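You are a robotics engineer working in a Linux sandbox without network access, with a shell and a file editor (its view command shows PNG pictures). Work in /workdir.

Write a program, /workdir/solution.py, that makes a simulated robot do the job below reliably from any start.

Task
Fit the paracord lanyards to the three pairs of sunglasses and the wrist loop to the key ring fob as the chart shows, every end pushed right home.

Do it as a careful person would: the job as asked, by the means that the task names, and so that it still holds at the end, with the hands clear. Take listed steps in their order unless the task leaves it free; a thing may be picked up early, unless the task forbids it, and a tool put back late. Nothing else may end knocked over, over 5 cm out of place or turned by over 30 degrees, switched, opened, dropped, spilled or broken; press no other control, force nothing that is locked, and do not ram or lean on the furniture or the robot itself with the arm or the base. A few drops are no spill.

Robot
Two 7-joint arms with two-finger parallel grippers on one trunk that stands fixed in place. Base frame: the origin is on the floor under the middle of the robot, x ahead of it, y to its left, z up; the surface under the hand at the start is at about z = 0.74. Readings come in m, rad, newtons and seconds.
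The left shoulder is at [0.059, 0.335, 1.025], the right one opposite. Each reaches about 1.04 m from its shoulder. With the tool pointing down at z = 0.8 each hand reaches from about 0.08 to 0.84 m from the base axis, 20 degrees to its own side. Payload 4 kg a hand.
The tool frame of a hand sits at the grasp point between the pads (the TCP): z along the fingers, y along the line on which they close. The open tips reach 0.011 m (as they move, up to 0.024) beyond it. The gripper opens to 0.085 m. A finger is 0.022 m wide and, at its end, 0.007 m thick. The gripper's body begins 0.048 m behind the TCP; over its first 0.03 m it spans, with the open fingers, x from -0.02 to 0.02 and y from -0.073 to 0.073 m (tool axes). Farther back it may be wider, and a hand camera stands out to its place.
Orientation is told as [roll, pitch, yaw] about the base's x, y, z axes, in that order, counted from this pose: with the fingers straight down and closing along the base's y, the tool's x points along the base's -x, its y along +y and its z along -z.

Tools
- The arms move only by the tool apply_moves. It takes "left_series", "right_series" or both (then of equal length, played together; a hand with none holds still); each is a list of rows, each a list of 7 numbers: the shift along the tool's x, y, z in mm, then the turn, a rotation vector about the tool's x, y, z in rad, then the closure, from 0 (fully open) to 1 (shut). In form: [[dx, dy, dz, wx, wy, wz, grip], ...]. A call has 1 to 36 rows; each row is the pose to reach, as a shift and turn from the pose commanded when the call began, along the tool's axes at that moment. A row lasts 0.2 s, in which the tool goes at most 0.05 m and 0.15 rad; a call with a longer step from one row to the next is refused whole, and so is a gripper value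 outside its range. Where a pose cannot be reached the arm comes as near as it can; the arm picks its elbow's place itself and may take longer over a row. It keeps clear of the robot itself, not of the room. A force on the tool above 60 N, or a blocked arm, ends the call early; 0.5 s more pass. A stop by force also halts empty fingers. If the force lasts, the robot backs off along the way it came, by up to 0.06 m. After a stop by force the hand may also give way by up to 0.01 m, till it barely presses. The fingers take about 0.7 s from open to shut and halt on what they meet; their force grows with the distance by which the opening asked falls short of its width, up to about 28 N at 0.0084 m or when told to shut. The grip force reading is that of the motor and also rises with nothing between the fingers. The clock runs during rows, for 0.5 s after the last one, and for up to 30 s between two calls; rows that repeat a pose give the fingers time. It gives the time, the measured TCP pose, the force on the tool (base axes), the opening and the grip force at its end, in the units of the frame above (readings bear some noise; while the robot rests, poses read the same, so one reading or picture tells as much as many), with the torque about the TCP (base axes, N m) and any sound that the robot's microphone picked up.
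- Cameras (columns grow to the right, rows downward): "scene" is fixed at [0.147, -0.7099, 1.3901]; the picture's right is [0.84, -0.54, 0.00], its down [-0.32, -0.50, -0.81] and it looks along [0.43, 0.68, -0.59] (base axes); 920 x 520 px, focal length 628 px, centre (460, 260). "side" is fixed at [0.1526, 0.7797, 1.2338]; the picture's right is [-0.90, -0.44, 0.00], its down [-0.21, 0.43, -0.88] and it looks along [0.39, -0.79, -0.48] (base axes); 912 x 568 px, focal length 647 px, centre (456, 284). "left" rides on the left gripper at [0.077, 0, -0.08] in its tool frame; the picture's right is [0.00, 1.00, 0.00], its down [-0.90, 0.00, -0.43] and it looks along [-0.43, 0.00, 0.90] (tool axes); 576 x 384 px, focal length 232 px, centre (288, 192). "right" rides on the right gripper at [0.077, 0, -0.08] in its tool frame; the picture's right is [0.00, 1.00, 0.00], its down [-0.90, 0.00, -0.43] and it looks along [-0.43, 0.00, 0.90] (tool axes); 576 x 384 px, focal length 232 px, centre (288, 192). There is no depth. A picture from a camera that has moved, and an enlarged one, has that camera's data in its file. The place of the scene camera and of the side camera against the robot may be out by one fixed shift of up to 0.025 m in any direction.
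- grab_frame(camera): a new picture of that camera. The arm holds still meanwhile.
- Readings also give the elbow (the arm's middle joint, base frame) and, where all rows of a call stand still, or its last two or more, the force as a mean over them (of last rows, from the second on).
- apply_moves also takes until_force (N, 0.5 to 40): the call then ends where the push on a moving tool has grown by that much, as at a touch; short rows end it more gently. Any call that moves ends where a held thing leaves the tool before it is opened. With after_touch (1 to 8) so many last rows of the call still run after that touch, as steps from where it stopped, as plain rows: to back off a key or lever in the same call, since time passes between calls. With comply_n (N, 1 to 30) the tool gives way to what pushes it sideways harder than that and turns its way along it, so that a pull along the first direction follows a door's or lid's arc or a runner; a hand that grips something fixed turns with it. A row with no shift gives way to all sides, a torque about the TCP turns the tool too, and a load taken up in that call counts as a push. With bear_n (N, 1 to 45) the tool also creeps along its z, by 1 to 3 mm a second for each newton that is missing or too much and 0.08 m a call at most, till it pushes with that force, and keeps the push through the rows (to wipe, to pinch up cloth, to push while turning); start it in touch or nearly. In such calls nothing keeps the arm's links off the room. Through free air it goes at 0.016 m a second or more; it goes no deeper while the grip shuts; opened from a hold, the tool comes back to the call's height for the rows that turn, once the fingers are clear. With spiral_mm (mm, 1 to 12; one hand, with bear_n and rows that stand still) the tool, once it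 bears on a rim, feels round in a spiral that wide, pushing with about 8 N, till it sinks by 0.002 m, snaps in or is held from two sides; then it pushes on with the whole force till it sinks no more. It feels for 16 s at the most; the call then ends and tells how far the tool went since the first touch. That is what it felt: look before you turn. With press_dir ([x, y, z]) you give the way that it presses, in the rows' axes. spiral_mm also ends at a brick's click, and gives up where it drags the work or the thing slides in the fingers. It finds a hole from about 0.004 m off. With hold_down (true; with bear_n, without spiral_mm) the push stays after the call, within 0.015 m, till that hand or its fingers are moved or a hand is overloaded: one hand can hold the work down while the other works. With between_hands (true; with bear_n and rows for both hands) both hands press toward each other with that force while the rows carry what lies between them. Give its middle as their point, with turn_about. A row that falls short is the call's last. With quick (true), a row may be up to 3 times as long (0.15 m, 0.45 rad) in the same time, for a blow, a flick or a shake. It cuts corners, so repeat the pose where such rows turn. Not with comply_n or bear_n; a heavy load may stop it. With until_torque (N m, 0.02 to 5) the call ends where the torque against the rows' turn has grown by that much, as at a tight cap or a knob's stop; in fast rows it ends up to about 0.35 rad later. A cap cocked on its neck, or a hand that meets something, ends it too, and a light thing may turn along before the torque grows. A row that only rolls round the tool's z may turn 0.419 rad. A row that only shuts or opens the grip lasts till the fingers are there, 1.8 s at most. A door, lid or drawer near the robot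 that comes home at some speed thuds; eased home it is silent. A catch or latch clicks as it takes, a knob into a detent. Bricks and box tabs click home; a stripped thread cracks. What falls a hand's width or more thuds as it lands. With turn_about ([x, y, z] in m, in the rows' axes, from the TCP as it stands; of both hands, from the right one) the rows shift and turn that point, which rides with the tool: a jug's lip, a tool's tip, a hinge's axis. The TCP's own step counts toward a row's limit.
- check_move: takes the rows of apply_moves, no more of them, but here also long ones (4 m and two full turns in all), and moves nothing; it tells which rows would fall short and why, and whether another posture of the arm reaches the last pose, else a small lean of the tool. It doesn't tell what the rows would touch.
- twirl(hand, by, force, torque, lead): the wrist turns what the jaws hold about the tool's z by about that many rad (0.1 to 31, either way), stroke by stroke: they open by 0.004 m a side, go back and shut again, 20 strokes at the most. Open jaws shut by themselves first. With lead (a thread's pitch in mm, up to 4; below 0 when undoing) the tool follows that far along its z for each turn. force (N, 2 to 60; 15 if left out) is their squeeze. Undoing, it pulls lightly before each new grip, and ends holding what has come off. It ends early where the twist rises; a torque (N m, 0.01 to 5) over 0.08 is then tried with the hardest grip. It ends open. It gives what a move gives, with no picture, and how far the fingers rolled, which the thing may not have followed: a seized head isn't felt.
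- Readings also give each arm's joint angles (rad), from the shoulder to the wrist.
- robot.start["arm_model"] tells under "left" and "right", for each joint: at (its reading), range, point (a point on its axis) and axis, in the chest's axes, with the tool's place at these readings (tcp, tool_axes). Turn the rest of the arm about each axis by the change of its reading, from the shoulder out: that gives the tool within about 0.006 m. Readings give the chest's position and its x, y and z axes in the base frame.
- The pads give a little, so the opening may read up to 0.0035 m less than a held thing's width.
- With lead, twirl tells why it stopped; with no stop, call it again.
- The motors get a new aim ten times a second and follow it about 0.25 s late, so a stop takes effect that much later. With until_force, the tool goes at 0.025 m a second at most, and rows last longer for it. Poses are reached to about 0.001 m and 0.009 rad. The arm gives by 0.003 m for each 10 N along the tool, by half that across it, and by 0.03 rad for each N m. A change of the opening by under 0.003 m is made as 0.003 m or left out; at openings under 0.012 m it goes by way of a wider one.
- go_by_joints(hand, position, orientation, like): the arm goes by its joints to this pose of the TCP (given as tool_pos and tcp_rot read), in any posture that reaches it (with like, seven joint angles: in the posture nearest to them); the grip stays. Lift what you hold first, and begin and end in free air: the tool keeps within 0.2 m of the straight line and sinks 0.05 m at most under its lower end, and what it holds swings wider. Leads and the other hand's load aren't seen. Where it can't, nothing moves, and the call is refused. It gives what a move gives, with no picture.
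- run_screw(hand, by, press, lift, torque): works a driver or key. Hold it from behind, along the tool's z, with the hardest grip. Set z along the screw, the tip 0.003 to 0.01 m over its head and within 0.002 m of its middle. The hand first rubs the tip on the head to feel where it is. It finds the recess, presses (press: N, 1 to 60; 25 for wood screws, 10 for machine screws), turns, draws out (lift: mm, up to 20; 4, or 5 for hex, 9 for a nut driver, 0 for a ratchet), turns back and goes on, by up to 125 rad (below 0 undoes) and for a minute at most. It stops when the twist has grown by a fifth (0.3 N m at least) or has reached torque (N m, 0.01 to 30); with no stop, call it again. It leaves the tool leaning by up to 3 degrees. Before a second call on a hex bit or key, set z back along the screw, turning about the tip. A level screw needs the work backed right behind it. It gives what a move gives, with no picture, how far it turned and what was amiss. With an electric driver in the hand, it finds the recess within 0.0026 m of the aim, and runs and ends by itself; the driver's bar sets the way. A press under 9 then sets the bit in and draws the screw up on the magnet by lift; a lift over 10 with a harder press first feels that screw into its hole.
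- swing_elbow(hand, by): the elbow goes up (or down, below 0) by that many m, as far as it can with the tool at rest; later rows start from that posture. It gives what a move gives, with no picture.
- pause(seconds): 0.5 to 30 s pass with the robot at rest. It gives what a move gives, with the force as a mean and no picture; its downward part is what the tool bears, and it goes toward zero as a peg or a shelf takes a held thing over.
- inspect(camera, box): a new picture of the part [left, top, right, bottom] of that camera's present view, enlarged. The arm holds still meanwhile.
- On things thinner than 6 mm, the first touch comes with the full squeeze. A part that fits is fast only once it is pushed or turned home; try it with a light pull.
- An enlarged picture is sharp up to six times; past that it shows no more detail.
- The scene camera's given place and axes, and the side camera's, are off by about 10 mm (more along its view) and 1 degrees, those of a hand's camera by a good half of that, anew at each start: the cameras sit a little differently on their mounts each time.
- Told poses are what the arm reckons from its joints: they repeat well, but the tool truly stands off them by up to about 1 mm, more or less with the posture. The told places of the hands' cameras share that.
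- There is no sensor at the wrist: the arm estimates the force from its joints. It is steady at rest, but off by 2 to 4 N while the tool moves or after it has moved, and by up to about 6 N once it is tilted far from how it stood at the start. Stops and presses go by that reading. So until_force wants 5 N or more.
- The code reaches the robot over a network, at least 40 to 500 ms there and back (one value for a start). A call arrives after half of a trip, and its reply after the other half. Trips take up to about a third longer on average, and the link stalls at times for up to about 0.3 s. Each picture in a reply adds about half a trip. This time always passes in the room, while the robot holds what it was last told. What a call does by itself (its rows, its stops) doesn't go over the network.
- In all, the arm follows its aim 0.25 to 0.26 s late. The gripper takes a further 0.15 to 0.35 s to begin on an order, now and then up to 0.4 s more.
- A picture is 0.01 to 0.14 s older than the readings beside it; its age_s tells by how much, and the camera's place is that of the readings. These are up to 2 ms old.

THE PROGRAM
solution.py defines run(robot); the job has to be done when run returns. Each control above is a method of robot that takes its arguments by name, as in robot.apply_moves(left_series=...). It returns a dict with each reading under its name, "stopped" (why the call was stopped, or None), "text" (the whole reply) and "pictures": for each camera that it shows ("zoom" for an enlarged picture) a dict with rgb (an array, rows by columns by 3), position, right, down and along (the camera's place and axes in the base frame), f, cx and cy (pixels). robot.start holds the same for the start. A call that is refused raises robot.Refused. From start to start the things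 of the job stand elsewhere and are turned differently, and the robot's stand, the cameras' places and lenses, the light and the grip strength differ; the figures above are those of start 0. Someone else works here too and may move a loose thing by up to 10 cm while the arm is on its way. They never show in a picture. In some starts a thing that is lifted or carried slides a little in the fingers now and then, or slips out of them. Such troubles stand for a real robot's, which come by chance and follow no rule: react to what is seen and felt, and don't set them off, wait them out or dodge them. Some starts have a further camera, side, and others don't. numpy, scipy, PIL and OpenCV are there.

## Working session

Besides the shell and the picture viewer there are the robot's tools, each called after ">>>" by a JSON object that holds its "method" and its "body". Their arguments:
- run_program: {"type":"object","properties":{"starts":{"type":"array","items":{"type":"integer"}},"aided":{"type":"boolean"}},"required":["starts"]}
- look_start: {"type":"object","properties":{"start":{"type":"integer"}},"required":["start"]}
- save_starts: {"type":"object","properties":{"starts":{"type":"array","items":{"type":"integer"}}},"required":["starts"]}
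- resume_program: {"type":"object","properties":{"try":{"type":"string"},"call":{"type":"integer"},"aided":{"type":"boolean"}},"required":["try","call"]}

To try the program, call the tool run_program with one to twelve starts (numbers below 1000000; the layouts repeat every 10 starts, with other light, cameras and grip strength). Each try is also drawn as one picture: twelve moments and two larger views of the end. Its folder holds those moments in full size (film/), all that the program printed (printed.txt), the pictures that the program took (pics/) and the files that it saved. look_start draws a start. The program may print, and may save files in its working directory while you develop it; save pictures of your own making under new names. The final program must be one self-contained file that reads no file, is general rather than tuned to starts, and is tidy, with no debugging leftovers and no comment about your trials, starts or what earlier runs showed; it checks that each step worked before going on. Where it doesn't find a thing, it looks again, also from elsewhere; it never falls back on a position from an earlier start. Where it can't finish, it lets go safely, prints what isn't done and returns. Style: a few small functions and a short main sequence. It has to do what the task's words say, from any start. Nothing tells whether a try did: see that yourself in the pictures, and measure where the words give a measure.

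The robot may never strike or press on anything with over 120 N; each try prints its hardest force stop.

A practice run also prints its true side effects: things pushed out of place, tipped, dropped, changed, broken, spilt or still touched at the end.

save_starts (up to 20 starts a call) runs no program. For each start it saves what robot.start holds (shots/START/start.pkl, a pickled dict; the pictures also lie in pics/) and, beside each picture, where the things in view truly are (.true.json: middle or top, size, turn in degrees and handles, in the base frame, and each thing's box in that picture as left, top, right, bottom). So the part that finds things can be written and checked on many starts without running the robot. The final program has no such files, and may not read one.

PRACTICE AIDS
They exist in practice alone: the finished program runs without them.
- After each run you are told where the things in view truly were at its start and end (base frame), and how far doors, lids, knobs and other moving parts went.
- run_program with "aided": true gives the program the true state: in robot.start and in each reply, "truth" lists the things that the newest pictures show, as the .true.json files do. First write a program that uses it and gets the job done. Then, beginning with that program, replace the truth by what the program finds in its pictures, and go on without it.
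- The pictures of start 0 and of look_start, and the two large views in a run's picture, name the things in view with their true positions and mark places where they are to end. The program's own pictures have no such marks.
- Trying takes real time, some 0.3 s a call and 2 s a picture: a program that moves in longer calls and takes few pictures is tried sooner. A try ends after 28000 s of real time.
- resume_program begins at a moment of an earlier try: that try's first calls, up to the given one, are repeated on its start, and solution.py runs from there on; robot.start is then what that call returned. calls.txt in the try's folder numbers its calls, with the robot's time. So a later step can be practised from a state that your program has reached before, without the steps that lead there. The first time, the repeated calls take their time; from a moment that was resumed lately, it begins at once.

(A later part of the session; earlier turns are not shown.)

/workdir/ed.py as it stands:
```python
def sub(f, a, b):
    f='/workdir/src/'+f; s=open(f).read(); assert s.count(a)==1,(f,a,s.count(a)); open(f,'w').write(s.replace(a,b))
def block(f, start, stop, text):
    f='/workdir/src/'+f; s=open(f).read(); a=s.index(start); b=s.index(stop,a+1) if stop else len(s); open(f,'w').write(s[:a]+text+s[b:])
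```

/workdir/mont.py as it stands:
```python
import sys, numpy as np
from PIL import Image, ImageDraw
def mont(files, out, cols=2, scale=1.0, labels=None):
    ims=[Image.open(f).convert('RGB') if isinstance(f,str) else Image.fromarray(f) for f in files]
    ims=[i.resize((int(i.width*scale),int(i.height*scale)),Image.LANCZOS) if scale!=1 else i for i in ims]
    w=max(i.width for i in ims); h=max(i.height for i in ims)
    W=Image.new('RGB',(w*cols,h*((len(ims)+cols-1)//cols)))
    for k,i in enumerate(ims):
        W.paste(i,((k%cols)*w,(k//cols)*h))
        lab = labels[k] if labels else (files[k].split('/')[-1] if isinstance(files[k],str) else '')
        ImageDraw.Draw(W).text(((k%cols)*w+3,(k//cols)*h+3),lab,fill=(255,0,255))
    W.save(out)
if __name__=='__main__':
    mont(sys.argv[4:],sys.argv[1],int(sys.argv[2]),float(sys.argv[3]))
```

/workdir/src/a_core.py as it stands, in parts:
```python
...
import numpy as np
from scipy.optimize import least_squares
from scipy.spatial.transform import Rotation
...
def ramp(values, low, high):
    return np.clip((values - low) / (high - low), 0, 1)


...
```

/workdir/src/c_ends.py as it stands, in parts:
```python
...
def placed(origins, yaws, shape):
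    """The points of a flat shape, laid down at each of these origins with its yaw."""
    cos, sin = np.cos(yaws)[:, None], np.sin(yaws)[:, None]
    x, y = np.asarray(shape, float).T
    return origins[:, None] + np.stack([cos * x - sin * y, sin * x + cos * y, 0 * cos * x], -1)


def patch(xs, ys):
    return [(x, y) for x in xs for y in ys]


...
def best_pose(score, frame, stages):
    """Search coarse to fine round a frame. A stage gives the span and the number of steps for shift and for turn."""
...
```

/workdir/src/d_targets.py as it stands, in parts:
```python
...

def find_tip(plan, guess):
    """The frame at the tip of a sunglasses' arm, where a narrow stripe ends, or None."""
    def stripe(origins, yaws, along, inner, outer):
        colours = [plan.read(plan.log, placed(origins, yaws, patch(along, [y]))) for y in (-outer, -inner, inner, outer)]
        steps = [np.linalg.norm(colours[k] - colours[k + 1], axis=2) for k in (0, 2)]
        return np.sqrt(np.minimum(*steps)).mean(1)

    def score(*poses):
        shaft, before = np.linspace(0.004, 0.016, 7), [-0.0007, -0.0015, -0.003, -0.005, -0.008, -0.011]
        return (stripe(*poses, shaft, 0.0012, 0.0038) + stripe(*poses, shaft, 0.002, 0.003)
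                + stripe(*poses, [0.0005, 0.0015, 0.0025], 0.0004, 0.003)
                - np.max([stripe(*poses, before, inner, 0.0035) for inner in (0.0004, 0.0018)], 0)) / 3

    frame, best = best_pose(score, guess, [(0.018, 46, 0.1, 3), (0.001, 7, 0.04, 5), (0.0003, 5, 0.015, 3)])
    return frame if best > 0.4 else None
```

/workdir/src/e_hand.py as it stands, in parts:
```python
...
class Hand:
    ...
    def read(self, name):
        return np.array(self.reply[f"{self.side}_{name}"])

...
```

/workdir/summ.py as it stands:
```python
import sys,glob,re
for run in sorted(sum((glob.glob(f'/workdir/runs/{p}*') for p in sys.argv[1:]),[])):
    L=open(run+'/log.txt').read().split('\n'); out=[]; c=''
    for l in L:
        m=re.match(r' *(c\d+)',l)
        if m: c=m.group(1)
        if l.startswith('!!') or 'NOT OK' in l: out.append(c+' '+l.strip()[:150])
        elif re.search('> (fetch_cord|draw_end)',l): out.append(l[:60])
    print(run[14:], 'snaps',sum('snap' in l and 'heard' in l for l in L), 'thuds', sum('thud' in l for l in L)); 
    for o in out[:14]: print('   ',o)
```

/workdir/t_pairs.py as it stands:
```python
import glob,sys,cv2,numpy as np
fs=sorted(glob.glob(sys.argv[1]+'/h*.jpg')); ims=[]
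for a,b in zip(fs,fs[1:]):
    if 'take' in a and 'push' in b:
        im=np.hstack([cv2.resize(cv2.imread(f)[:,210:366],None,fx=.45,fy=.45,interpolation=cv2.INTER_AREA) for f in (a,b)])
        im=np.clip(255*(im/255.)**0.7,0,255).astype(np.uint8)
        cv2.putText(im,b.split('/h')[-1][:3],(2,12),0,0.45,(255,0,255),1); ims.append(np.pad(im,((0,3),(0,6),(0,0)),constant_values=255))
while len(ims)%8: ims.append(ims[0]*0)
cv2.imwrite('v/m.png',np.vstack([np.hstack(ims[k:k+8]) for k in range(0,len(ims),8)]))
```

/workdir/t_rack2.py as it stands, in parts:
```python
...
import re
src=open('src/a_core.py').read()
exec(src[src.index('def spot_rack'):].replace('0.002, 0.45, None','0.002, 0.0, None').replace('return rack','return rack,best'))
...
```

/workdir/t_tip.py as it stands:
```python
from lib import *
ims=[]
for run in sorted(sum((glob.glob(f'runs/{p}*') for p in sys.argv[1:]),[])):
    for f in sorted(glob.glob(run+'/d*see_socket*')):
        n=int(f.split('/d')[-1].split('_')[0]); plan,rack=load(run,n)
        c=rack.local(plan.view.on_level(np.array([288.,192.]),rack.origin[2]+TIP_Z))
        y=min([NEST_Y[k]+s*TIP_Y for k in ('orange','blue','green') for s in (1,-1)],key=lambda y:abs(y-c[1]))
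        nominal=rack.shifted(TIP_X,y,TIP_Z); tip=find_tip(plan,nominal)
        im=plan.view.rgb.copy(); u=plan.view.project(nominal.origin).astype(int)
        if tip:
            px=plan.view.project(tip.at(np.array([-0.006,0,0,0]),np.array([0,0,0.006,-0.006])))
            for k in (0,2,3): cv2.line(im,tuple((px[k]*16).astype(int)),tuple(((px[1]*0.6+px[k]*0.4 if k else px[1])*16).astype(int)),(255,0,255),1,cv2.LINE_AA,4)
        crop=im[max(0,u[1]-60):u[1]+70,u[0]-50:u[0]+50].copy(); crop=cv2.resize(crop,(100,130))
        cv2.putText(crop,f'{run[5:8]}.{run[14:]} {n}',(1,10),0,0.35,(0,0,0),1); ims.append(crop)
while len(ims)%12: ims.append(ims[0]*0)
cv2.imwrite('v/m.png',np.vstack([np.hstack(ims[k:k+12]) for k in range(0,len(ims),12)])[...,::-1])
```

>>> {"method": "run_program", "body": {"starts": [0,1,4,8,9,5]}}

```text
start 0: the program ran to its end; ended at 963 s after 596 calls; force stops 0; side effects: none; picture: runs/025_start0/film.png
truly, at the start (base frame, m): orange lanyard cord middle [0.497, 0.394, 0.743]; orange cord sleeve middle [0.648, 0.386, 0.746], turned -92.0 degrees; orange cord plug middle [0.348, 0.399, 0.746], turned -93.0 degrees; orange lanyard cord middle [0.618, 0.25, 0.744]; orange cord plug middle [0.478, 0.285, 0.746], turned -125.0 degrees; orange cord sleeve middle [0.763, 0.213, 0.746], turned -104.0 degrees; blue lanyard cord middle [0.449, 0.262, 0.747]; blue cord sleeve middle [0.554, 0.27, 0.746], turned -76.0 degrees; blue cord plug middle [0.43, 0.199, 0.746], turned 36.0 degrees; blue lanyard cord middle [0.521, 0.285, 0.743]; blue cord plug middle [0.424, 0.255, 0.746], turned -55.0 degrees; blue cord sleeve middle [0.625, 0.292, 0.746], turned -86.0 degrees; green lanyard cord middle [0.492, -0.301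, 0.743]; green cord sleeve middle [0.642, -0.304, 0.746], turned -92.0 degrees; green cord plug middle [0.343, -0.296, 0.746], turned -92.0 degrees; green lanyard cord middle [0.594, -0.369, 0.743]
truly, at the end (base frame, m): orange lanyard cord middle [0.396, 0.199, 0.751]; orange cord sleeve middle [0.468, 0.219, 0.78], turned -87.0 degrees; orange cord plug middle [0.471, 0.174, 0.76], turned 90.0 degrees; orange lanyard cord middle [0.402, 0.134, 0.751]; orange cord plug middle [0.471, 0.149, 0.76], turned 90.0 degrees; orange cord sleeve middle [0.462, 0.107, 0.78], turned -93.0 degrees; blue lanyard cord middle [0.403, -0.014, 0.751]; blue cord sleeve middle [0.463, -0.041, 0.78], turned -93.0 degrees; blue cord plug middle [0.471, 0.001, 0.76], turned 90.0 degrees; blue lanyard cord middle [0.396, 0.049, 0.752]; blue cord plug middle [0.471, 0.026, 0.76], turned -87.0 degrees; blue cord sleeve middle [0.467, 0.071, 0.78], turned -91.0 degrees; green lanyard cord middle [0.417, -0.131, 0.751]; green cord sleeve middle [0.464, -0.08, 0.78], turned 91.0 degrees; green cord plug middle [0.471, -0.122, 0.76], turned 90.0 degrees; green lanyard cord middle [0.395, -0.163, 0.753]

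start 1: the program ran to its end; ended at 969 s after 633 calls; force stops 0; side effects: none; picture: runs/025_start1/film.png
truly, at the start (base frame, m): orange lanyard cord middle [0.555, 0.288, 0.743]; orange cord sleeve middle [0.705, 0.282, 0.746], turned -91.0 degrees; orange cord plug middle [0.405, 0.29, 0.746], turned -91.0 degrees; orange lanyard cord middle [0.659, 0.164, 0.744]; orange cord plug middle [0.52, 0.182, 0.746], turned -103.0 degrees; orange cord sleeve middle [0.795, 0.132, 0.746], turned -96.0 degrees; blue lanyard cord middle [0.554, 0.239, 0.743]; blue cord sleeve middle [0.704, 0.25, 0.746], turned -86.0 degrees; blue cord plug middle [0.406, 0.231, 0.746], turned -86.0 degrees; blue lanyard cord middle [0.641, 0.154, 0.743]; blue cord plug middle [0.493, 0.147, 0.746], turned -88.0 degrees; blue cord sleeve middle [0.791, 0.16, 0.746], turned -87.0 degrees; green lanyard cord middle [0.701, -0.418, 0.746]; green cord sleeve middle [0.798, -0.379, 0.746], turned -91.0 degrees; green cord plug middle [0.707, -0.406, 0.747], turned 25.0 degrees; green lanyard cord middle [0.551, -0.407, 0.743]
truly, at the end (base frame, m): orange lanyard cord middle [0.445, 0.096, 0.751]; orange cord sleeve middle [0.515, 0.117, 0.78], turned -57.0 degrees; orange cord plug middle [0.521, 0.073, 0.76], turned 90.0 degrees; orange lanyard cord middle [0.454, 0.032, 0.751]; orange cord plug middle [0.522, 0.048, 0.76], turned 90.0 degrees; orange cord sleeve middle [0.516, 0.005, 0.78], turned 90.0 degrees; blue lanyard cord middle [0.452, -0.108, 0.752]; blue cord sleeve middle [0.52, -0.148, 0.779], turned -85.0 degrees; blue cord plug middle [0.521, -0.099, 0.76], turned -90.0 degrees; blue lanyard cord middle [0.449, -0.043, 0.753]; blue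 cord plug middle [0.521, -0.074, 0.761], turned -93.0 degrees; blue cord sleeve middle [0.51, -0.036, 0.779], turned -83.0 degrees; green lanyard cord middle [0.448, -0.263, 0.753]; green cord sleeve middle [0.517, -0.292, 0.78], turned -89.0 degrees; green cord plug middle [0.521, -0.247, 0.76], turned -91.0 degrees; green lanyard cord middle [0.459, -0.218, 0.751]
right hand: the plug did not snap home

start 4: the program ran to its end; ended at 1007 s after 676 calls; force stops 0; side effects: none; picture: runs/025_start4/film.png
truly, at the start (base frame, m): orange lanyard cord middle [0.493, 0.44, 0.744]; orange cord sleeve middle [0.606, 0.458, 0.746], turned 156.0 degrees; orange cord plug middle [0.403, 0.444, 0.746], turned 163.0 degrees; orange lanyard cord middle [0.439, 0.433, 0.744]; orange cord plug middle [0.393, 0.414, 0.746], turned 3.0 degrees; orange cord sleeve middle [0.454, 0.326, 0.746], turned -145.0 degrees; blue lanyard cord middle [0.593, 0.395, 0.743]; blue cord sleeve middle [0.722, 0.448, 0.746], turned -74.0 degrees; blue cord plug middle [0.458, 0.352, 0.746], turned -65.0 degrees; blue lanyard cord middle [0.527, 0.294, 0.743]; blue cord plug middle [0.378, 0.292, 0.746], turned -90.0 degrees; blue cord sleeve middle [0.678, 0.293, 0.746], turned -90.0 degrees; green lanyard cord middle [0.45, -0.228, 0.743]; green cord sleeve middle [0.598, -0.257, 0.746], turned -101.0 degrees; green cord plug middle [0.304, -0.199, 0.746], turned -101.0 degrees; green lanyard cord middle [0.523, -0.299, 0.743]
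truly, at the end (base frame, m): orange lanyard cord middle [0.347, 0.242, 0.753]; orange cord sleeve middle [0.42, 0.272, 0.779], turned 86.0 degrees; orange cord plug middle [0.421, 0.223, 0.76], turned 107.0 degrees; orange lanyard cord middle [0.344, 0.173, 0.751]; orange cord plug middle [0.421, 0.198, 0.76], turned 91.0 degrees; orange cord sleeve middle [0.41, 0.161, 0.78], turned 89.0 degrees; blue lanyard cord middle [0.345, 0.099, 0.752]; blue cord sleeve middle [0.417, 0.12, 0.78], turned -84.0 degrees; blue cord plug middle [0.421, 0.075, 0.76], turned 92.0 degrees; blue lanyard cord middle [0.353, 0.036, 0.751]; blue cord plug middle [0.421, 0.05, 0.76], turned 91.0 degrees; blue cord sleeve middle [0.413, 0.008, 0.78], turned -134.0 degrees; green lanyard cord middle [0.386, -0.042, 0.751]; green cord sleeve middle [0.41, -0.032, 0.78], turned 90.0 degrees; green cord plug middle [0.421, -0.072, 0.76], turned 89.0 degrees; green lanyard cord middle [0.355, -0.137, 0.753]
left hand: the sleeve did not snap home
left hand: the cord is not between the fingers
left hand: the sleeve did not snap home
right hand: the sleeve did not snap home

start 8: the program ran to its end; ended at 1411 s after 790 calls; force stops 0; side effects: none; picture: runs/025_start8/film.png
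truly, at the start (base frame, m): orange lanyard cord middle [0.692, 0.412, 0.748]; orange cord sleeve middle [0.794, 0.306, 0.749], turned 22.0 degrees; orange cord plug middle [0.566, 0.485, 0.746], turned -100.0 degrees; orange lanyard cord middle [0.773, 0.461, 0.743]; orange cord plug middle [0.627, 0.449, 0.746], turned -85.0 degrees; orange cord sleeve middle [0.918, 0.482, 0.746], turned -84.0 degrees; blue lanyard cord middle [0.645, 0.422, 0.743]; blue cord sleeve middle [0.795, 0.412, 0.746], turned -94.0 degrees; blue cord plug middle [0.497, 0.434, 0.746], turned -94.0 degrees; blue lanyard cord middle [0.73, 0.376, 0.743]; blue cord plug middle [0.581, 0.377, 0.746], turned -91.0 degrees; blue cord sleeve middle [0.881, 0.374, 0.746], turned -91.0 degrees; green lanyard cord middle [0.678, -0.19, 0.743]; green cord sleeve middle [0.829, -0.196, 0.746], turned -92.0 degrees; green cord plug middle [0.53, -0.183, 0.746], turned -92.0 degrees; green lanyard cord middle [0.708, -0.266, 0.744]
truly, at the end (base frame, m): orange lanyard cord middle [0.547, 0.211, 0.752]; orange cord sleeve middle [0.61, 0.212, 0.78], turned 99.0 degrees; orange cord plug middle [0.621, 0.248, 0.76], turned 90.0 degrees; orange lanyard cord middle [0.55, 0.287, 0.751]; orange cord plug middle [0.621, 0.273, 0.76], turned 90.0 degrees; orange cord sleeve middle [0.62, 0.323, 0.779], turned 143.0 degrees; blue lanyard cord middle [0.548, 0.129, 0.753]; blue cord sleeve middle [0.617, 0.17, 0.779], turned -131.0 degrees; blue cord plug middle [0.621, 0.125, 0.76], turned 90.0 degrees; blue lanyard cord middle [0.554, 0.088, 0.751]; blue cord plug middle [0.621, 0.1, 0.76], turned 90.0 degrees; blue cord sleeve middle [0.614, 0.058, 0.78], turned 95.0 degrees; green lanyard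 cord middle [0.552, 0.004, 0.751]; green cord sleeve middle [0.615, 0.022, 0.78], turned -97.0 degrees; green cord plug middle [0.621, -0.022, 0.76], turned 89.0 degrees; green lanyard cord middle [0.545, -0.07, 0.752]
left hand: the plug did not snap home
left hand: the sleeve did not snap home
left hand: the sleeve did not snap home
left hand: the sleeve did not snap home
left hand: the sleeve did not snap home

start 9: the program ran to its end; ended at 1042 s after 542 calls; force stops 0; side effects: none; picture: runs/025_start9/film.png
truly, at the start (base frame, m): orange lanyard cord middle [0.603, 0.33, 0.743]; orange cord sleeve middle [0.753, 0.319, 0.746], turned -93.0 degrees; orange cord plug middle [0.454, 0.336, 0.746], turned -93.0 degrees; orange lanyard cord middle [0.624, 0.29, 0.743]; orange cord plug middle [0.475, 0.305, 0.746], turned -96.0 degrees; orange cord sleeve middle [0.773, 0.274, 0.746], turned -96.0 degrees; blue lanyard cord middle [0.668, 0.238, 0.744]; blue cord sleeve middle [0.807, 0.213, 0.746], turned -95.0 degrees; blue cord plug middle [0.531, 0.246, 0.746], turned -89.0 degrees; blue lanyard cord middle [0.61, 0.224, 0.743]; blue cord plug middle [0.462, 0.214, 0.746], turned -87.0 degrees; blue cord sleeve middle [0.759, 0.231, 0.746], turned -85.0 degrees; green lanyard cord middle [0.61, -0.382, 0.747]; green cord sleeve middle [0.697, -0.375, 0.746], turned -82.0 degrees; green cord plug middle [0.505, -0.363, 0.746], turned -94.0 degrees; green lanyard cord middle [0.543, -0.359, 0.743]
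truly, at the end (base frame, m): orange lanyard cord middle [0.446, 0.142, 0.752]; orange cord sleeve middle [0.517, 0.168, 0.78], turned -72.0 degrees; orange cord plug middle [0.521, 0.123, 0.76], turned 91.0 degrees; orange lanyard cord middle [0.451, 0.076, 0.751]; orange cord plug middle [0.521, 0.098, 0.76], turned 91.0 degrees; orange cord sleeve middle [0.513, 0.057, 0.78], turned -95.0 degrees; blue lanyard cord middle [0.445, -0.001, 0.752]; blue cord sleeve middle [0.516, 0.019, 0.78], turned -83.0 degrees; blue cord plug middle [0.521, -0.024, 0.76], turned 90.0 degrees; blue lanyard cord middle [0.454, -0.064, 0.751]; blue cord plug middle [0.521, -0.049, 0.76], turned 90.0 degrees; blue cord sleeve middle [0.515, -0.093, 0.78], turned 92.0 degrees; green lanyard cord middle [0.445, -0.22, 0.753]; green cord sleeve middle [0.516, -0.241, 0.78], turned 94.0 degrees; green cord plug middle [0.521, -0.198, 0.76], turned 90.0 degrees; green lanyard cord middle [0.457, -0.162, 0.751]

start 5: the program ran to its end; ended at 827 s after 572 calls; force stops 0; side effects: none; picture: runs/025_start5/film.png
truly, at the start (base frame, m): orange lanyard cord middle [0.686, 0.344, 0.743]; orange cord sleeve middle [0.836, 0.349, 0.746], turned -87.0 degrees; orange cord plug middle [0.537, 0.335, 0.746], turned -87.0 degrees; orange lanyard cord middle [0.768, 0.277, 0.743]; orange cord plug middle [0.621, 0.303, 0.746], turned -100.0 degrees; orange cord sleeve middle [0.916, 0.25, 0.746], turned -100.0 degrees; blue lanyard cord middle [0.7, 0.242, 0.743]; blue cord sleeve middle [0.85, 0.243, 0.746], turned -90.0 degrees; blue cord plug middle [0.55, 0.243, 0.746], turned -90.0 degrees; blue lanyard cord middle [0.672, 0.202, 0.743]; blue cord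 plug middle [0.524, 0.212, 0.746], turned -94.0 degrees; blue cord sleeve middle [0.822, 0.19, 0.746], turned -94.0 degrees; green lanyard cord middle [0.839, -0.351, 0.744]; green cord sleeve middle [0.883, -0.44, 0.746], turned -107.0 degrees; green cord plug middle [0.932, -0.297, 0.746], turned 84.0 degrees; green lanyard cord middle [0.691, -0.367, 0.743]
truly, at the end (base frame, m): orange lanyard cord middle [0.545, 0.145, 0.752]; orange cord sleeve middle [0.617, 0.168, 0.78], turned -54.0 degrees; orange cord plug middle [0.621, 0.123, 0.76], turned 90.0 degrees; orange lanyard cord middle [0.554, 0.083, 0.751]; orange cord plug middle [0.621, 0.097, 0.76], turned 93.0 degrees; orange cord sleeve middle [0.613, 0.056, 0.78], turned -91.0 degrees; blue lanyard cord middle [0.544, -0.001, 0.752]; blue cord sleeve middle [0.614, 0.016, 0.78], turned -72.0 degrees; blue cord plug middle [0.621, -0.025, 0.76], turned 90.0 degrees; blue lanyard cord middle [0.556, -0.064, 0.751]; blue cord plug middle [0.621, -0.05, 0.76], turned 90.0 degrees; blue cord sleeve middle [0.617, -0.096, 0.779], turned 93.0 degrees; green lanyard cord middle [0.553, -0.216, 0.751]; green cord sleeve middle [0.617, -0.242, 0.78], turned -89.0 degrees; green cord plug middle [0.621, -0.197, 0.76], turned 97.0 degrees; green lanyard cord middle [0.559, -0.166, 0.751]
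```

```bash
cd /workdir && python3 summ.py 025; python3 mont.py v/m.png 2 0.62 runs/025_start*/end.jpg
```

```text
025_start0 snaps 14 thuds 0
    c427 > fetch_cord (survey, green, F[ -75. -318.    0.]-90)
025_start1 snaps 14 thuds 0
    c105 > fetch_cord (survey, blue, F[-75. 170.   0.]90)
    c554 !! right hand: the plug did not snap home
025_start4 snaps 14 thuds 0
    c211 c211 t339 move l [-173.8  249.6  131.1] err [-33.8   3.1  -0.1] yaw1.47 w18.0 F [ 1.8 -1.7  2.3] NOT OK q=[ 2.5 -0.   2.5  2.5  0.1  0.6  1.6]
    c278 c278 t428 move l [-172.2  308.   130.8] err [-65.6 -16.9   0.2] yaw1.82 w17.6 F [-0.8  0.1 -0.6] NOT OK q=[ 1.9 -0.1  2.1  2.5  0.1  0.6  1.4]
    c289 !! left hand: the sleeve did not snap home
    c299 > draw_end (survey, orange, (), [  0.  160.5  20. ])
    c301 c301 t463 move l [-147.6  204.6   65.5] err [ -2.5   0.3 -29.8] yaw0.35 w18.0 F [-0.4 -1.9  0.8] NOT OK q=[ 3.1 -0.4  2.8  2.5  0.4  0.3  2.2]
    c302 c302 t467 move l [-145.2  203.9   51.4] err [-2.4  0.7 -1.9] yaw0.35 w18.0 F [ 0.8 -1.8  2.6] NOT OK q=[ 3.1 -0.4  2.8  2.5  0.6  0.2  2. ]
    c302 !! left hand: the cord is not between the fingers
    c326 !! left hand: the sleeve did not snap home
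    c473 > fetch_cord (survey, green, F[ -75. -278.    0.]-90)
    c525 !! right hand: the sleeve did not snap home
    c647 c647 t968 move r [-188.4 -401.8  131. ] err [-7.  -0.8 -0. ] yaw-1.52 w17.6 F [ 0.1 -1.7  0.2] NOT OK q=[-0.9  0.1 -0.9  2.5  0.1  0.6  1.6]
025_start5 snaps 14 thuds 0
    c407 > fetch_cord (survey, green, F[ -75. -318.    0.]-90)
025_start8 snaps 14 thuds 0
    c140 > draw_end (survey, blue, (bs[-49 159]73/0.98), [-0.  1
    c247 !! left hand: the plug did not snap home
    c282 !! left hand: the sleeve did not snap home
    c322 !! left hand: the sleeve did not snap home
    c463 !! left hand: the sleeve did not snap home
    c490 !! left hand: the sleeve did not snap home
    c690 > fetch_cord (survey, yellow, F[ -75. -424.    0.]-90)
025_start9 snaps 14 thuds 0
```

View /workdir/v/m.png

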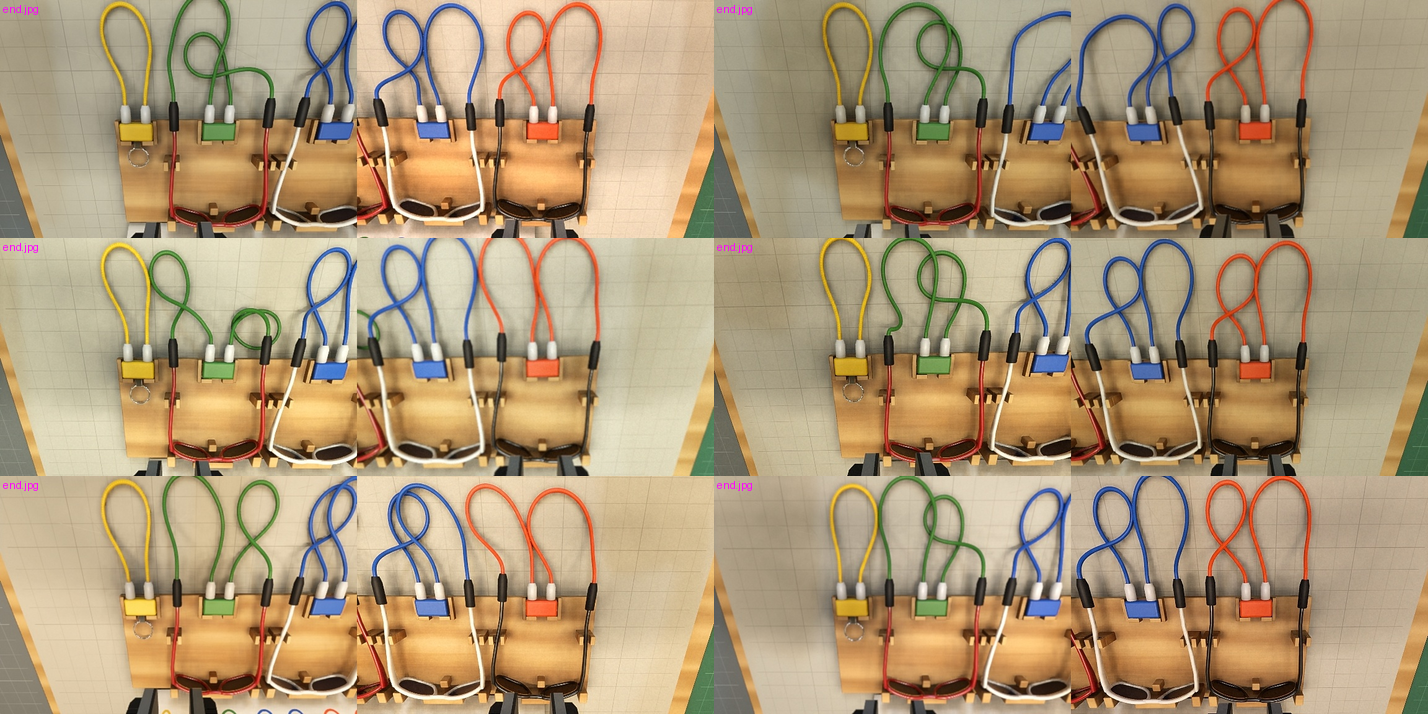

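```bash
cd /workdir && for s in 8 4 1; do echo == $s; grep -B9 "did not snap" runs/025_start$s/log.txt | grep "see_socket\|see_end\|ASLANT\|FORCE\|snap\|push_home" | cut -c1-135 | sed 's/stopped in row.*//'; done; python3 t_pairs.py runs/025_start8
```

```text
== 8
   c237 t453 move l [-15.9 135.2  39.7] err [51.7  0.5  4.2] yaw0.00 w12.1 F [-1.7 -1.1 -0.3]  
   c242 t463 move l [-10.  135.1  44. ] err [35.8  0.6 -0.3] yaw-0.00 w0.0 F [-4.1  0.1  1.1]  
   c247 t474 move l [-10.3 135.5  44.3] err [36.1  0.2  0.4] yaw-0.00 w0.0 F [-3.1 -1.5  0.5]  
!! left hand: the plug did not snap home
c260 < see_socket F[-8.6 92.4 40. ]0
ASLANT sleeve 0.86 [1.3 2.8]
c266 < see_end (F[-93.8 294.4   7.3]94, 44.0)
c279 > push_home (F[-34.6  92.4  59.7]0, sleeve)
   c282 t535 move l [-19.8  90.9  57.8] err [35.2  1.5  1.9] yaw-0.01 w12.1 F [-4.2 -1.1  1. ]  
!! left hand: the sleeve did not snap home
c300 < see_socket F[-2.1 84.4 40. ]0
ASLANT sleeve 0.90 [1.3 1.3]
c306 < see_end (F[-76.6  91.7   6. ]1, 0.0)
c319 > push_home (F[-28.1  84.4  59.7]0, sleeve)
   c322 t603 move l [-11.7  84.   59. ] err [33.7  0.4  0.7] yaw-0.00 w12.1 F [-5.3 -0.5  0.1]  
!! left hand: the sleeve did not snap home
c448 < see_socket F[ -9.3 197.2  40. ]0
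ASLANT sleeve 0.85 [1.7 2.3]
c454 < see_end (F[-74.4 315.1   7.7]89, 17.4)
c460 > push_home (F[-35.3 197.2  60.1]0, sleeve)
   c463 t844 move l [-16.9 203.3  60.1] err [31.6 -6.1  0. ] yaw0.01 w12.1 F [-4.3 -0.6  2.1]  
!! left hand: the sleeve did not snap home
c475 < see_socket F[-22.5 197.2  40. ]0
ASLANT sleeve 0.91 [-0.4  1.9]
c481 < see_end (F[-78.1 197.1   6. ]1, 0.0)
c487 > push_home (F[-48.5 197.2  59.5]0, sleeve)
   c490 t888 move l [-13.2 200.1  58.5] err [14.6 -2.9  1. ] yaw0.01 w12.1 F [-5.7 -1.1  2. ]  
!! left hand: the sleeve did not snap home
== 4
c274 < see_socket F[-11.5 198.6  40. ]0
ASLANT sleeve 0.93 [2.1 4.2]
c280 < see_end (F[-118.3  309.3    8.1]104, 62.5)
c286 > push_home (F[-37.5 198.6  60.1]0, sleeve)
   c289 t447 move l [-17.4 204.1  61.1] err [29.9 -5.6 -1. ] yaw0.01 w12.0 F [-0.6 -0.2  1.9]  
!! left hand: the sleeve did not snap home
c311 < see_socket F[-23.  197.4  40. ]0
ASLANT sleeve 0.90 [1.3 1.3]
c317 < see_end (F[-78.1 198.1   6. ]-0, 0.0)
c323 > push_home (F[-49.  197.4  60. ]0, sleeve)
   c326 t498 move l [-12.3 198.9  59.1] err [13.3 -1.5  0.9] yaw0.00 w12.0 F [-2.7  0.2  0.1]  
!! left hand: the sleeve did not snap home
c503 < see_socket F[  -3.8 -199.6   40. ]0
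ASLANT sleeve 0.88 [-2.1 -1.3]
c509 < see_end (F[ -69.2 -253.6    6. ]-88, 0.0)
c522 > push_home (F[ -29.8 -199.6   59.3]0, sleeve)
   c525 t799 move r [  -0.7 -201.3   59.6] err [20.9  1.7 -0.3] yaw0.00 w12.0 F [-2.9 -3.2  1.5]  
!! right hand: the sleeve did not snap home
== 1
   c543 t840 move r [ -17.7 -241.2   43.2] err [53.6 -0.1  0.6] yaw0.00 w12.0 F [-5.5 -0.2  0.9]  
   c548 t849 move r [  -8.5 -241.4   44.1] err [34.4  0.1 -0.5] yaw0.00 w0.0 F [-3.5 -0.1  1.8]  
   c553 t859 move r [  -8.3 -240.8   44.2] err [34.2 -0.5  0.4] yaw0.00 w0.0 F [-3.6 -1.2  0.8]  
!! right hand: the plug did not snap home
```

View /workdir/v/m.png

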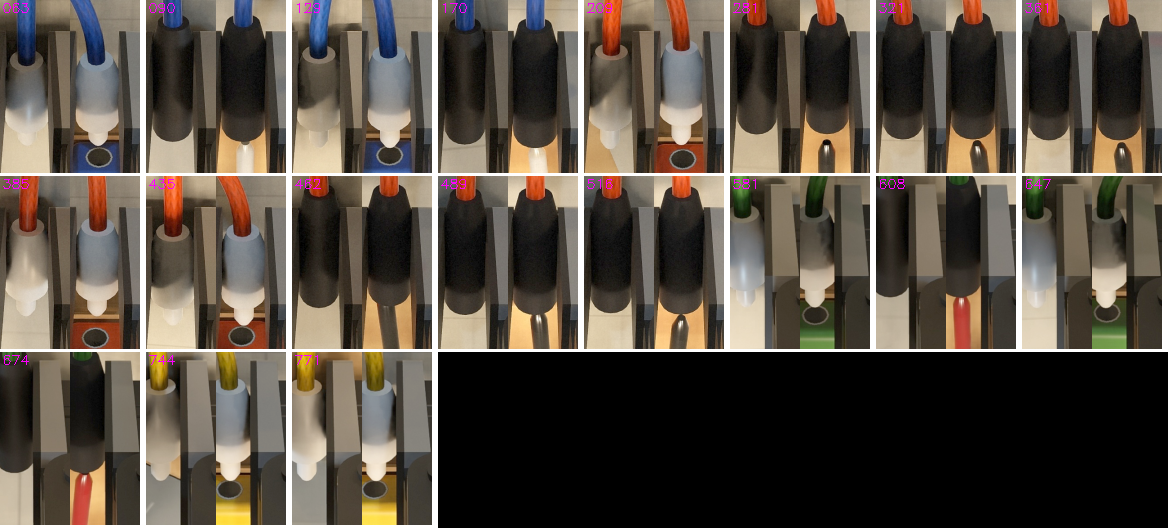

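```bash
cd /workdir && for s in 0 1 4 5 8 9; do echo -n "$s: "; grep "ASLANT\|^mount.*rack" runs/025_start$s/log.txt | sed 's/^mount.*/|/; s/ASLANT \(.\)[a-z]* [0-9.]* /\1/; s/  */ /g; s/\[ /[/' | tr '\n' ' '; echo; done; grep -h HOME runs/025*/log.txt | grep plug | sed 's/.*plug//' | tr -s ' ' | head -14 | tr '\n' ';'; echo;  grep -h HOME runs/025*/log.txt | grep sleeve | sed 's/.*sleeve//' | tr -s ' '| tr '\n' ';'; python3 t_tip.py 025_start8 025_start4 021_start5
```

```text
0: | | p[-1.3 1.6] s[-0. 0.6] p[-0.9 1.2] s[-0.4 0.4] p[-0.9 2. ] s[0.4 1.3] p[-1. 3.5] s[0.4 0.4] | | p[2.1 1.3] s[0. 0.8] p[0. 2.9] s[0.4 0.4] p[1.7 1.7] p[-0.8 1.1] 
1: | | s[1.3 2.1] p[0.4 1.7] s[0.8 1.4] p[-1.2 2.5] p[-0.4 0.8] s[1.3 1.3] p[0. 2.9] s[0.8 0.8] | | p[-0.8 1.9] s[0.9 0.9] p[0. 0.] s[-0. 0.] p[-0.5 2.5] p[-0. -0.] p[0.9 2.4] 
4: | | p[1.2 1.2] s[0.4 0.4] p[0.4 1.6] s[1.3 1.3] s[-1.2 0.4] p[3.2 3.2] p[0.8 1.6] s[2.1 4.2] s[1.3 1.3] s[1.3 1.3] | | p[-1.7 -0.9] s[-1.3 -0.4] s[-2.1 -1.3] s[-2.1 -0.7] p[-1.7 -0.9] p[-0.9 -0.9] p[-1.8 -1.8] 
5: | | p[0.9 1.7] s[0.5 0.5] p[0.9 1.7] s[-0.5 0.4] p[-0. 2.2] s[0.5 1.4] p[2.2 2.2] s[-0.5 1. ] | | p[-1.6 0.3] s[-2. -1.2] p[-1.2 0.7] s[-0.9 -1.8] p[-1.6 0.3] p[-1.6 -2.3] 
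8: | | p[-1.7 1.1] s[0.9 2.6] p[-0.8 1.2] s[0.9 1.8] p[2.7 0.2] s[1.3 2.8] s[1.3 1.3] s[-0. 1.4] p[2.2 3.5] p[1.3 2.1] s[1.7 2.3] s[-0.4 1.9] s[-0. 0.6] | | p[0.4 0.4] s[-0.9 -0. ] p[-0. -0.] s[-1.4 -0.5] p[-1.9 -1. ] p[1.4 1.4] 
9: | | p[-0.8 0.7] s[-0.4 0.4] p[1.7 0.9] s[-0.8 -0. ] p[-1.3 1.5] s[-1.2 -0.4] p[-0. 2.] s[-0.4 -0.4] | | p[1.8 2.6] s[-1.7 -1.7] p[2.2 2.2] s[1.3 1.3] p[0. 2.1] p[-0.9 2. ] 
 [ 2.9 -1. ] 1 0.72; [ 1.9 -0.5] 6 0.77; [0.1 0.7] -4 0.93; [-1. 0.1] 7 0.92; [-0.9 -0.4] -7 0.94; [-1. 0.6] -7 0.93; [0.1 0.4] 1 0.95;; [2.5 0.8] 0 0.71; [1.6 0.8] -9 0.73; [-0.4 -1.7] 6 0.90; [-1.5 -1.3] 7 0.97; [-0.9 -0.5] 5 0.96; [-0.9 1.9] -7 0.95;
 [ 3.2 -6.2] 4 0.98 [-13.9 -3.1] 151 -0.00 [-7. -5.7] 166 0.00 [-9.9 -4.8] -16 0.01; [-0.5 1.8] -1 0.98; [ 2.3 -5.9] 2 0.87; [0.2 2.2] -2 0.87; [3. 6.4] -5 0.97; [-0.5 -1.4] 1 0.97; [ 3.2 -7.7] 4 0.98; [-3.6 -3.1] 1 0.98; [ 1.4 -5.2] 3 0.88 [-0.2 -5.5] 17 0.10; [-3. -0.9] 1 0.88; [3. 6.4] -4 0.97; [ 0.4 -1.7] 2 0.97; [ 2. -6.2] 4 0.97; [-1. 1.7] -1 0.97 [-1.8 1.3] 16 0.08; [ 2.5 -6.4] 4 0.87; [1.5 6.7] -3 0.85 [2.3 6.6] -3 0.87; [3. 7.3] -5 0.96 [-15. 4.9] 31 -0.00; [ 2.2 -6. ] 4 0.97; [ 2.9 -7.5] 5 0.98 [ 2.5 -7.2] 4 0.97 [ 0.1 -8.6] -104 0.00; [-3.5 -3.4] 1 0.97; [ 3.3 -7. ] 5 0.87; [-0.3 1.2] -2 0.87; [2.6 6.3] -4 0.97; [-0.4 -0.8] -1 0.95 [-5.4 1.5] 152 -0.00 [-8.8 2. ] -133 -0.00; [ 3.2 -6.6] 5 0.98 [ 3.3 -6.6] 4 0.98; [-0.1 1.2] -1 0.98 [-1.5 0.7] 16 0.10; [-0.9 -9.6] 5 0.87 [-0.8 -9.7] 6 0.87 [-12.1 -8.9] 151 0.00; [2.7 7.2] -4 0.88 [3.4 6.3] 1 0.79; [3.9 7.5] -5 0.96; [-1.7 1.1] -0 0.97; [ 3.4 -6.2] 4 0.98; [-1.8 -0.6] 0 0.97; [ 3.1 -6. ] 4 0.87; [-0.3 1.8] 0 0.87; [3.1 6.5] -4 0.97; [-1. -0.6] 1 0.97;
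```

View /workdir/v/m.png

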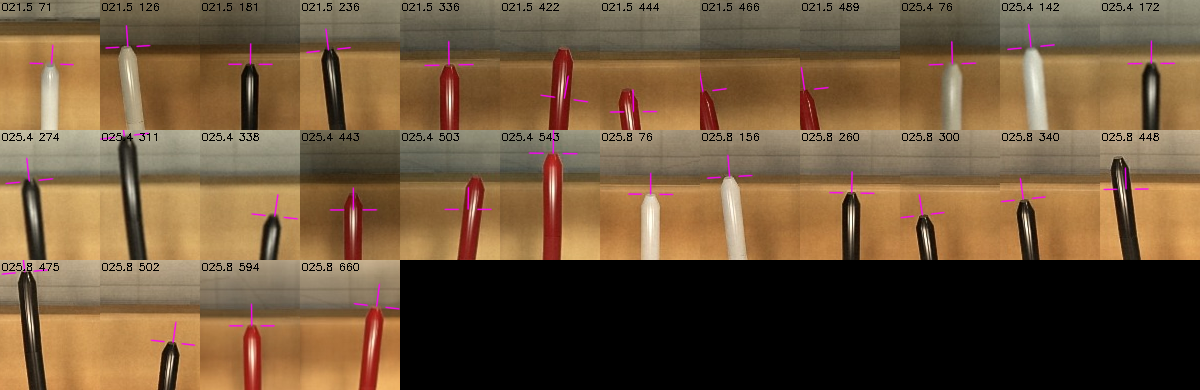

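```bash
cd /workdir && python3 - <<'EOF'
from ed import *
block('d_targets.py','def find_tip',None,'''def find_tip(plan, guess):
    """The frame at the tip of a sunglasses' arm, where a narrow stripe over the board ends, or None."""
    board = median_filter(plan.log, size=(1, 45, 1))
    stripe = ramp(np.linalg.norm(plan.log - board, axis=2), 0.2, 0.5)
    shaft, before = np.linspace(0.004, 0.016, 9), [-0.0006, -0.0012, -0.002, -0.004, -0.007]

    def score(*poses):
        def cover(xs, ys):
            return plan.read(stripe, placed(*poses, patch(xs, ys))).reshape(-1, len(xs), len(ys))

        return (cover(shaft, np.linspace(-0.002, 0.002, 5)).mean((1, 2))
                - cover(shaft, [-0.004, -0.003, 0.003, 0.004]).mean((1, 2))
                + cover([0.0006, 0.0012, 0.002, 0.003], [-0.0006, 0.0006]).mean((1, 2))
                - cover(before, np.linspace(-0.003, 0.003, 7)).max(2).mean(1)) / 2

    frame, best = best_pose(score, guess, [(0.018, 46, 0.16, 5), (0.001, 7, 0.06, 7), (0.0003, 5, 0.015, 3)])
    return frame if best > 0.55 else None
''')
sub('a_core.py','from scipy.optimize','from scipy.ndimage import median_filter\nfrom scipy.optimize')
EOF
sed -i 's/return frame if best > 0.55 else None/globals()["BEST"]=best; return frame if best > 0.55 else None/' src/d_targets.py
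sed -i "s/{run\[14:\]} {n}'/{run[14:]} {n} {find_tip.__globals__.get(\"BEST\",0):.2f}'/; s/,0,0.35,(0,0,0)/,0,0.33,(0,0,0)/" t_tip.py
time python3 t_tip.py 025_start[0489] 021_start[56]; sed -i 's/globals()\["BEST"\]=best; //' src/d_targets.py
```

```text
real	0m8.975s
user	0m8.434s
sys	0m0.690s
```

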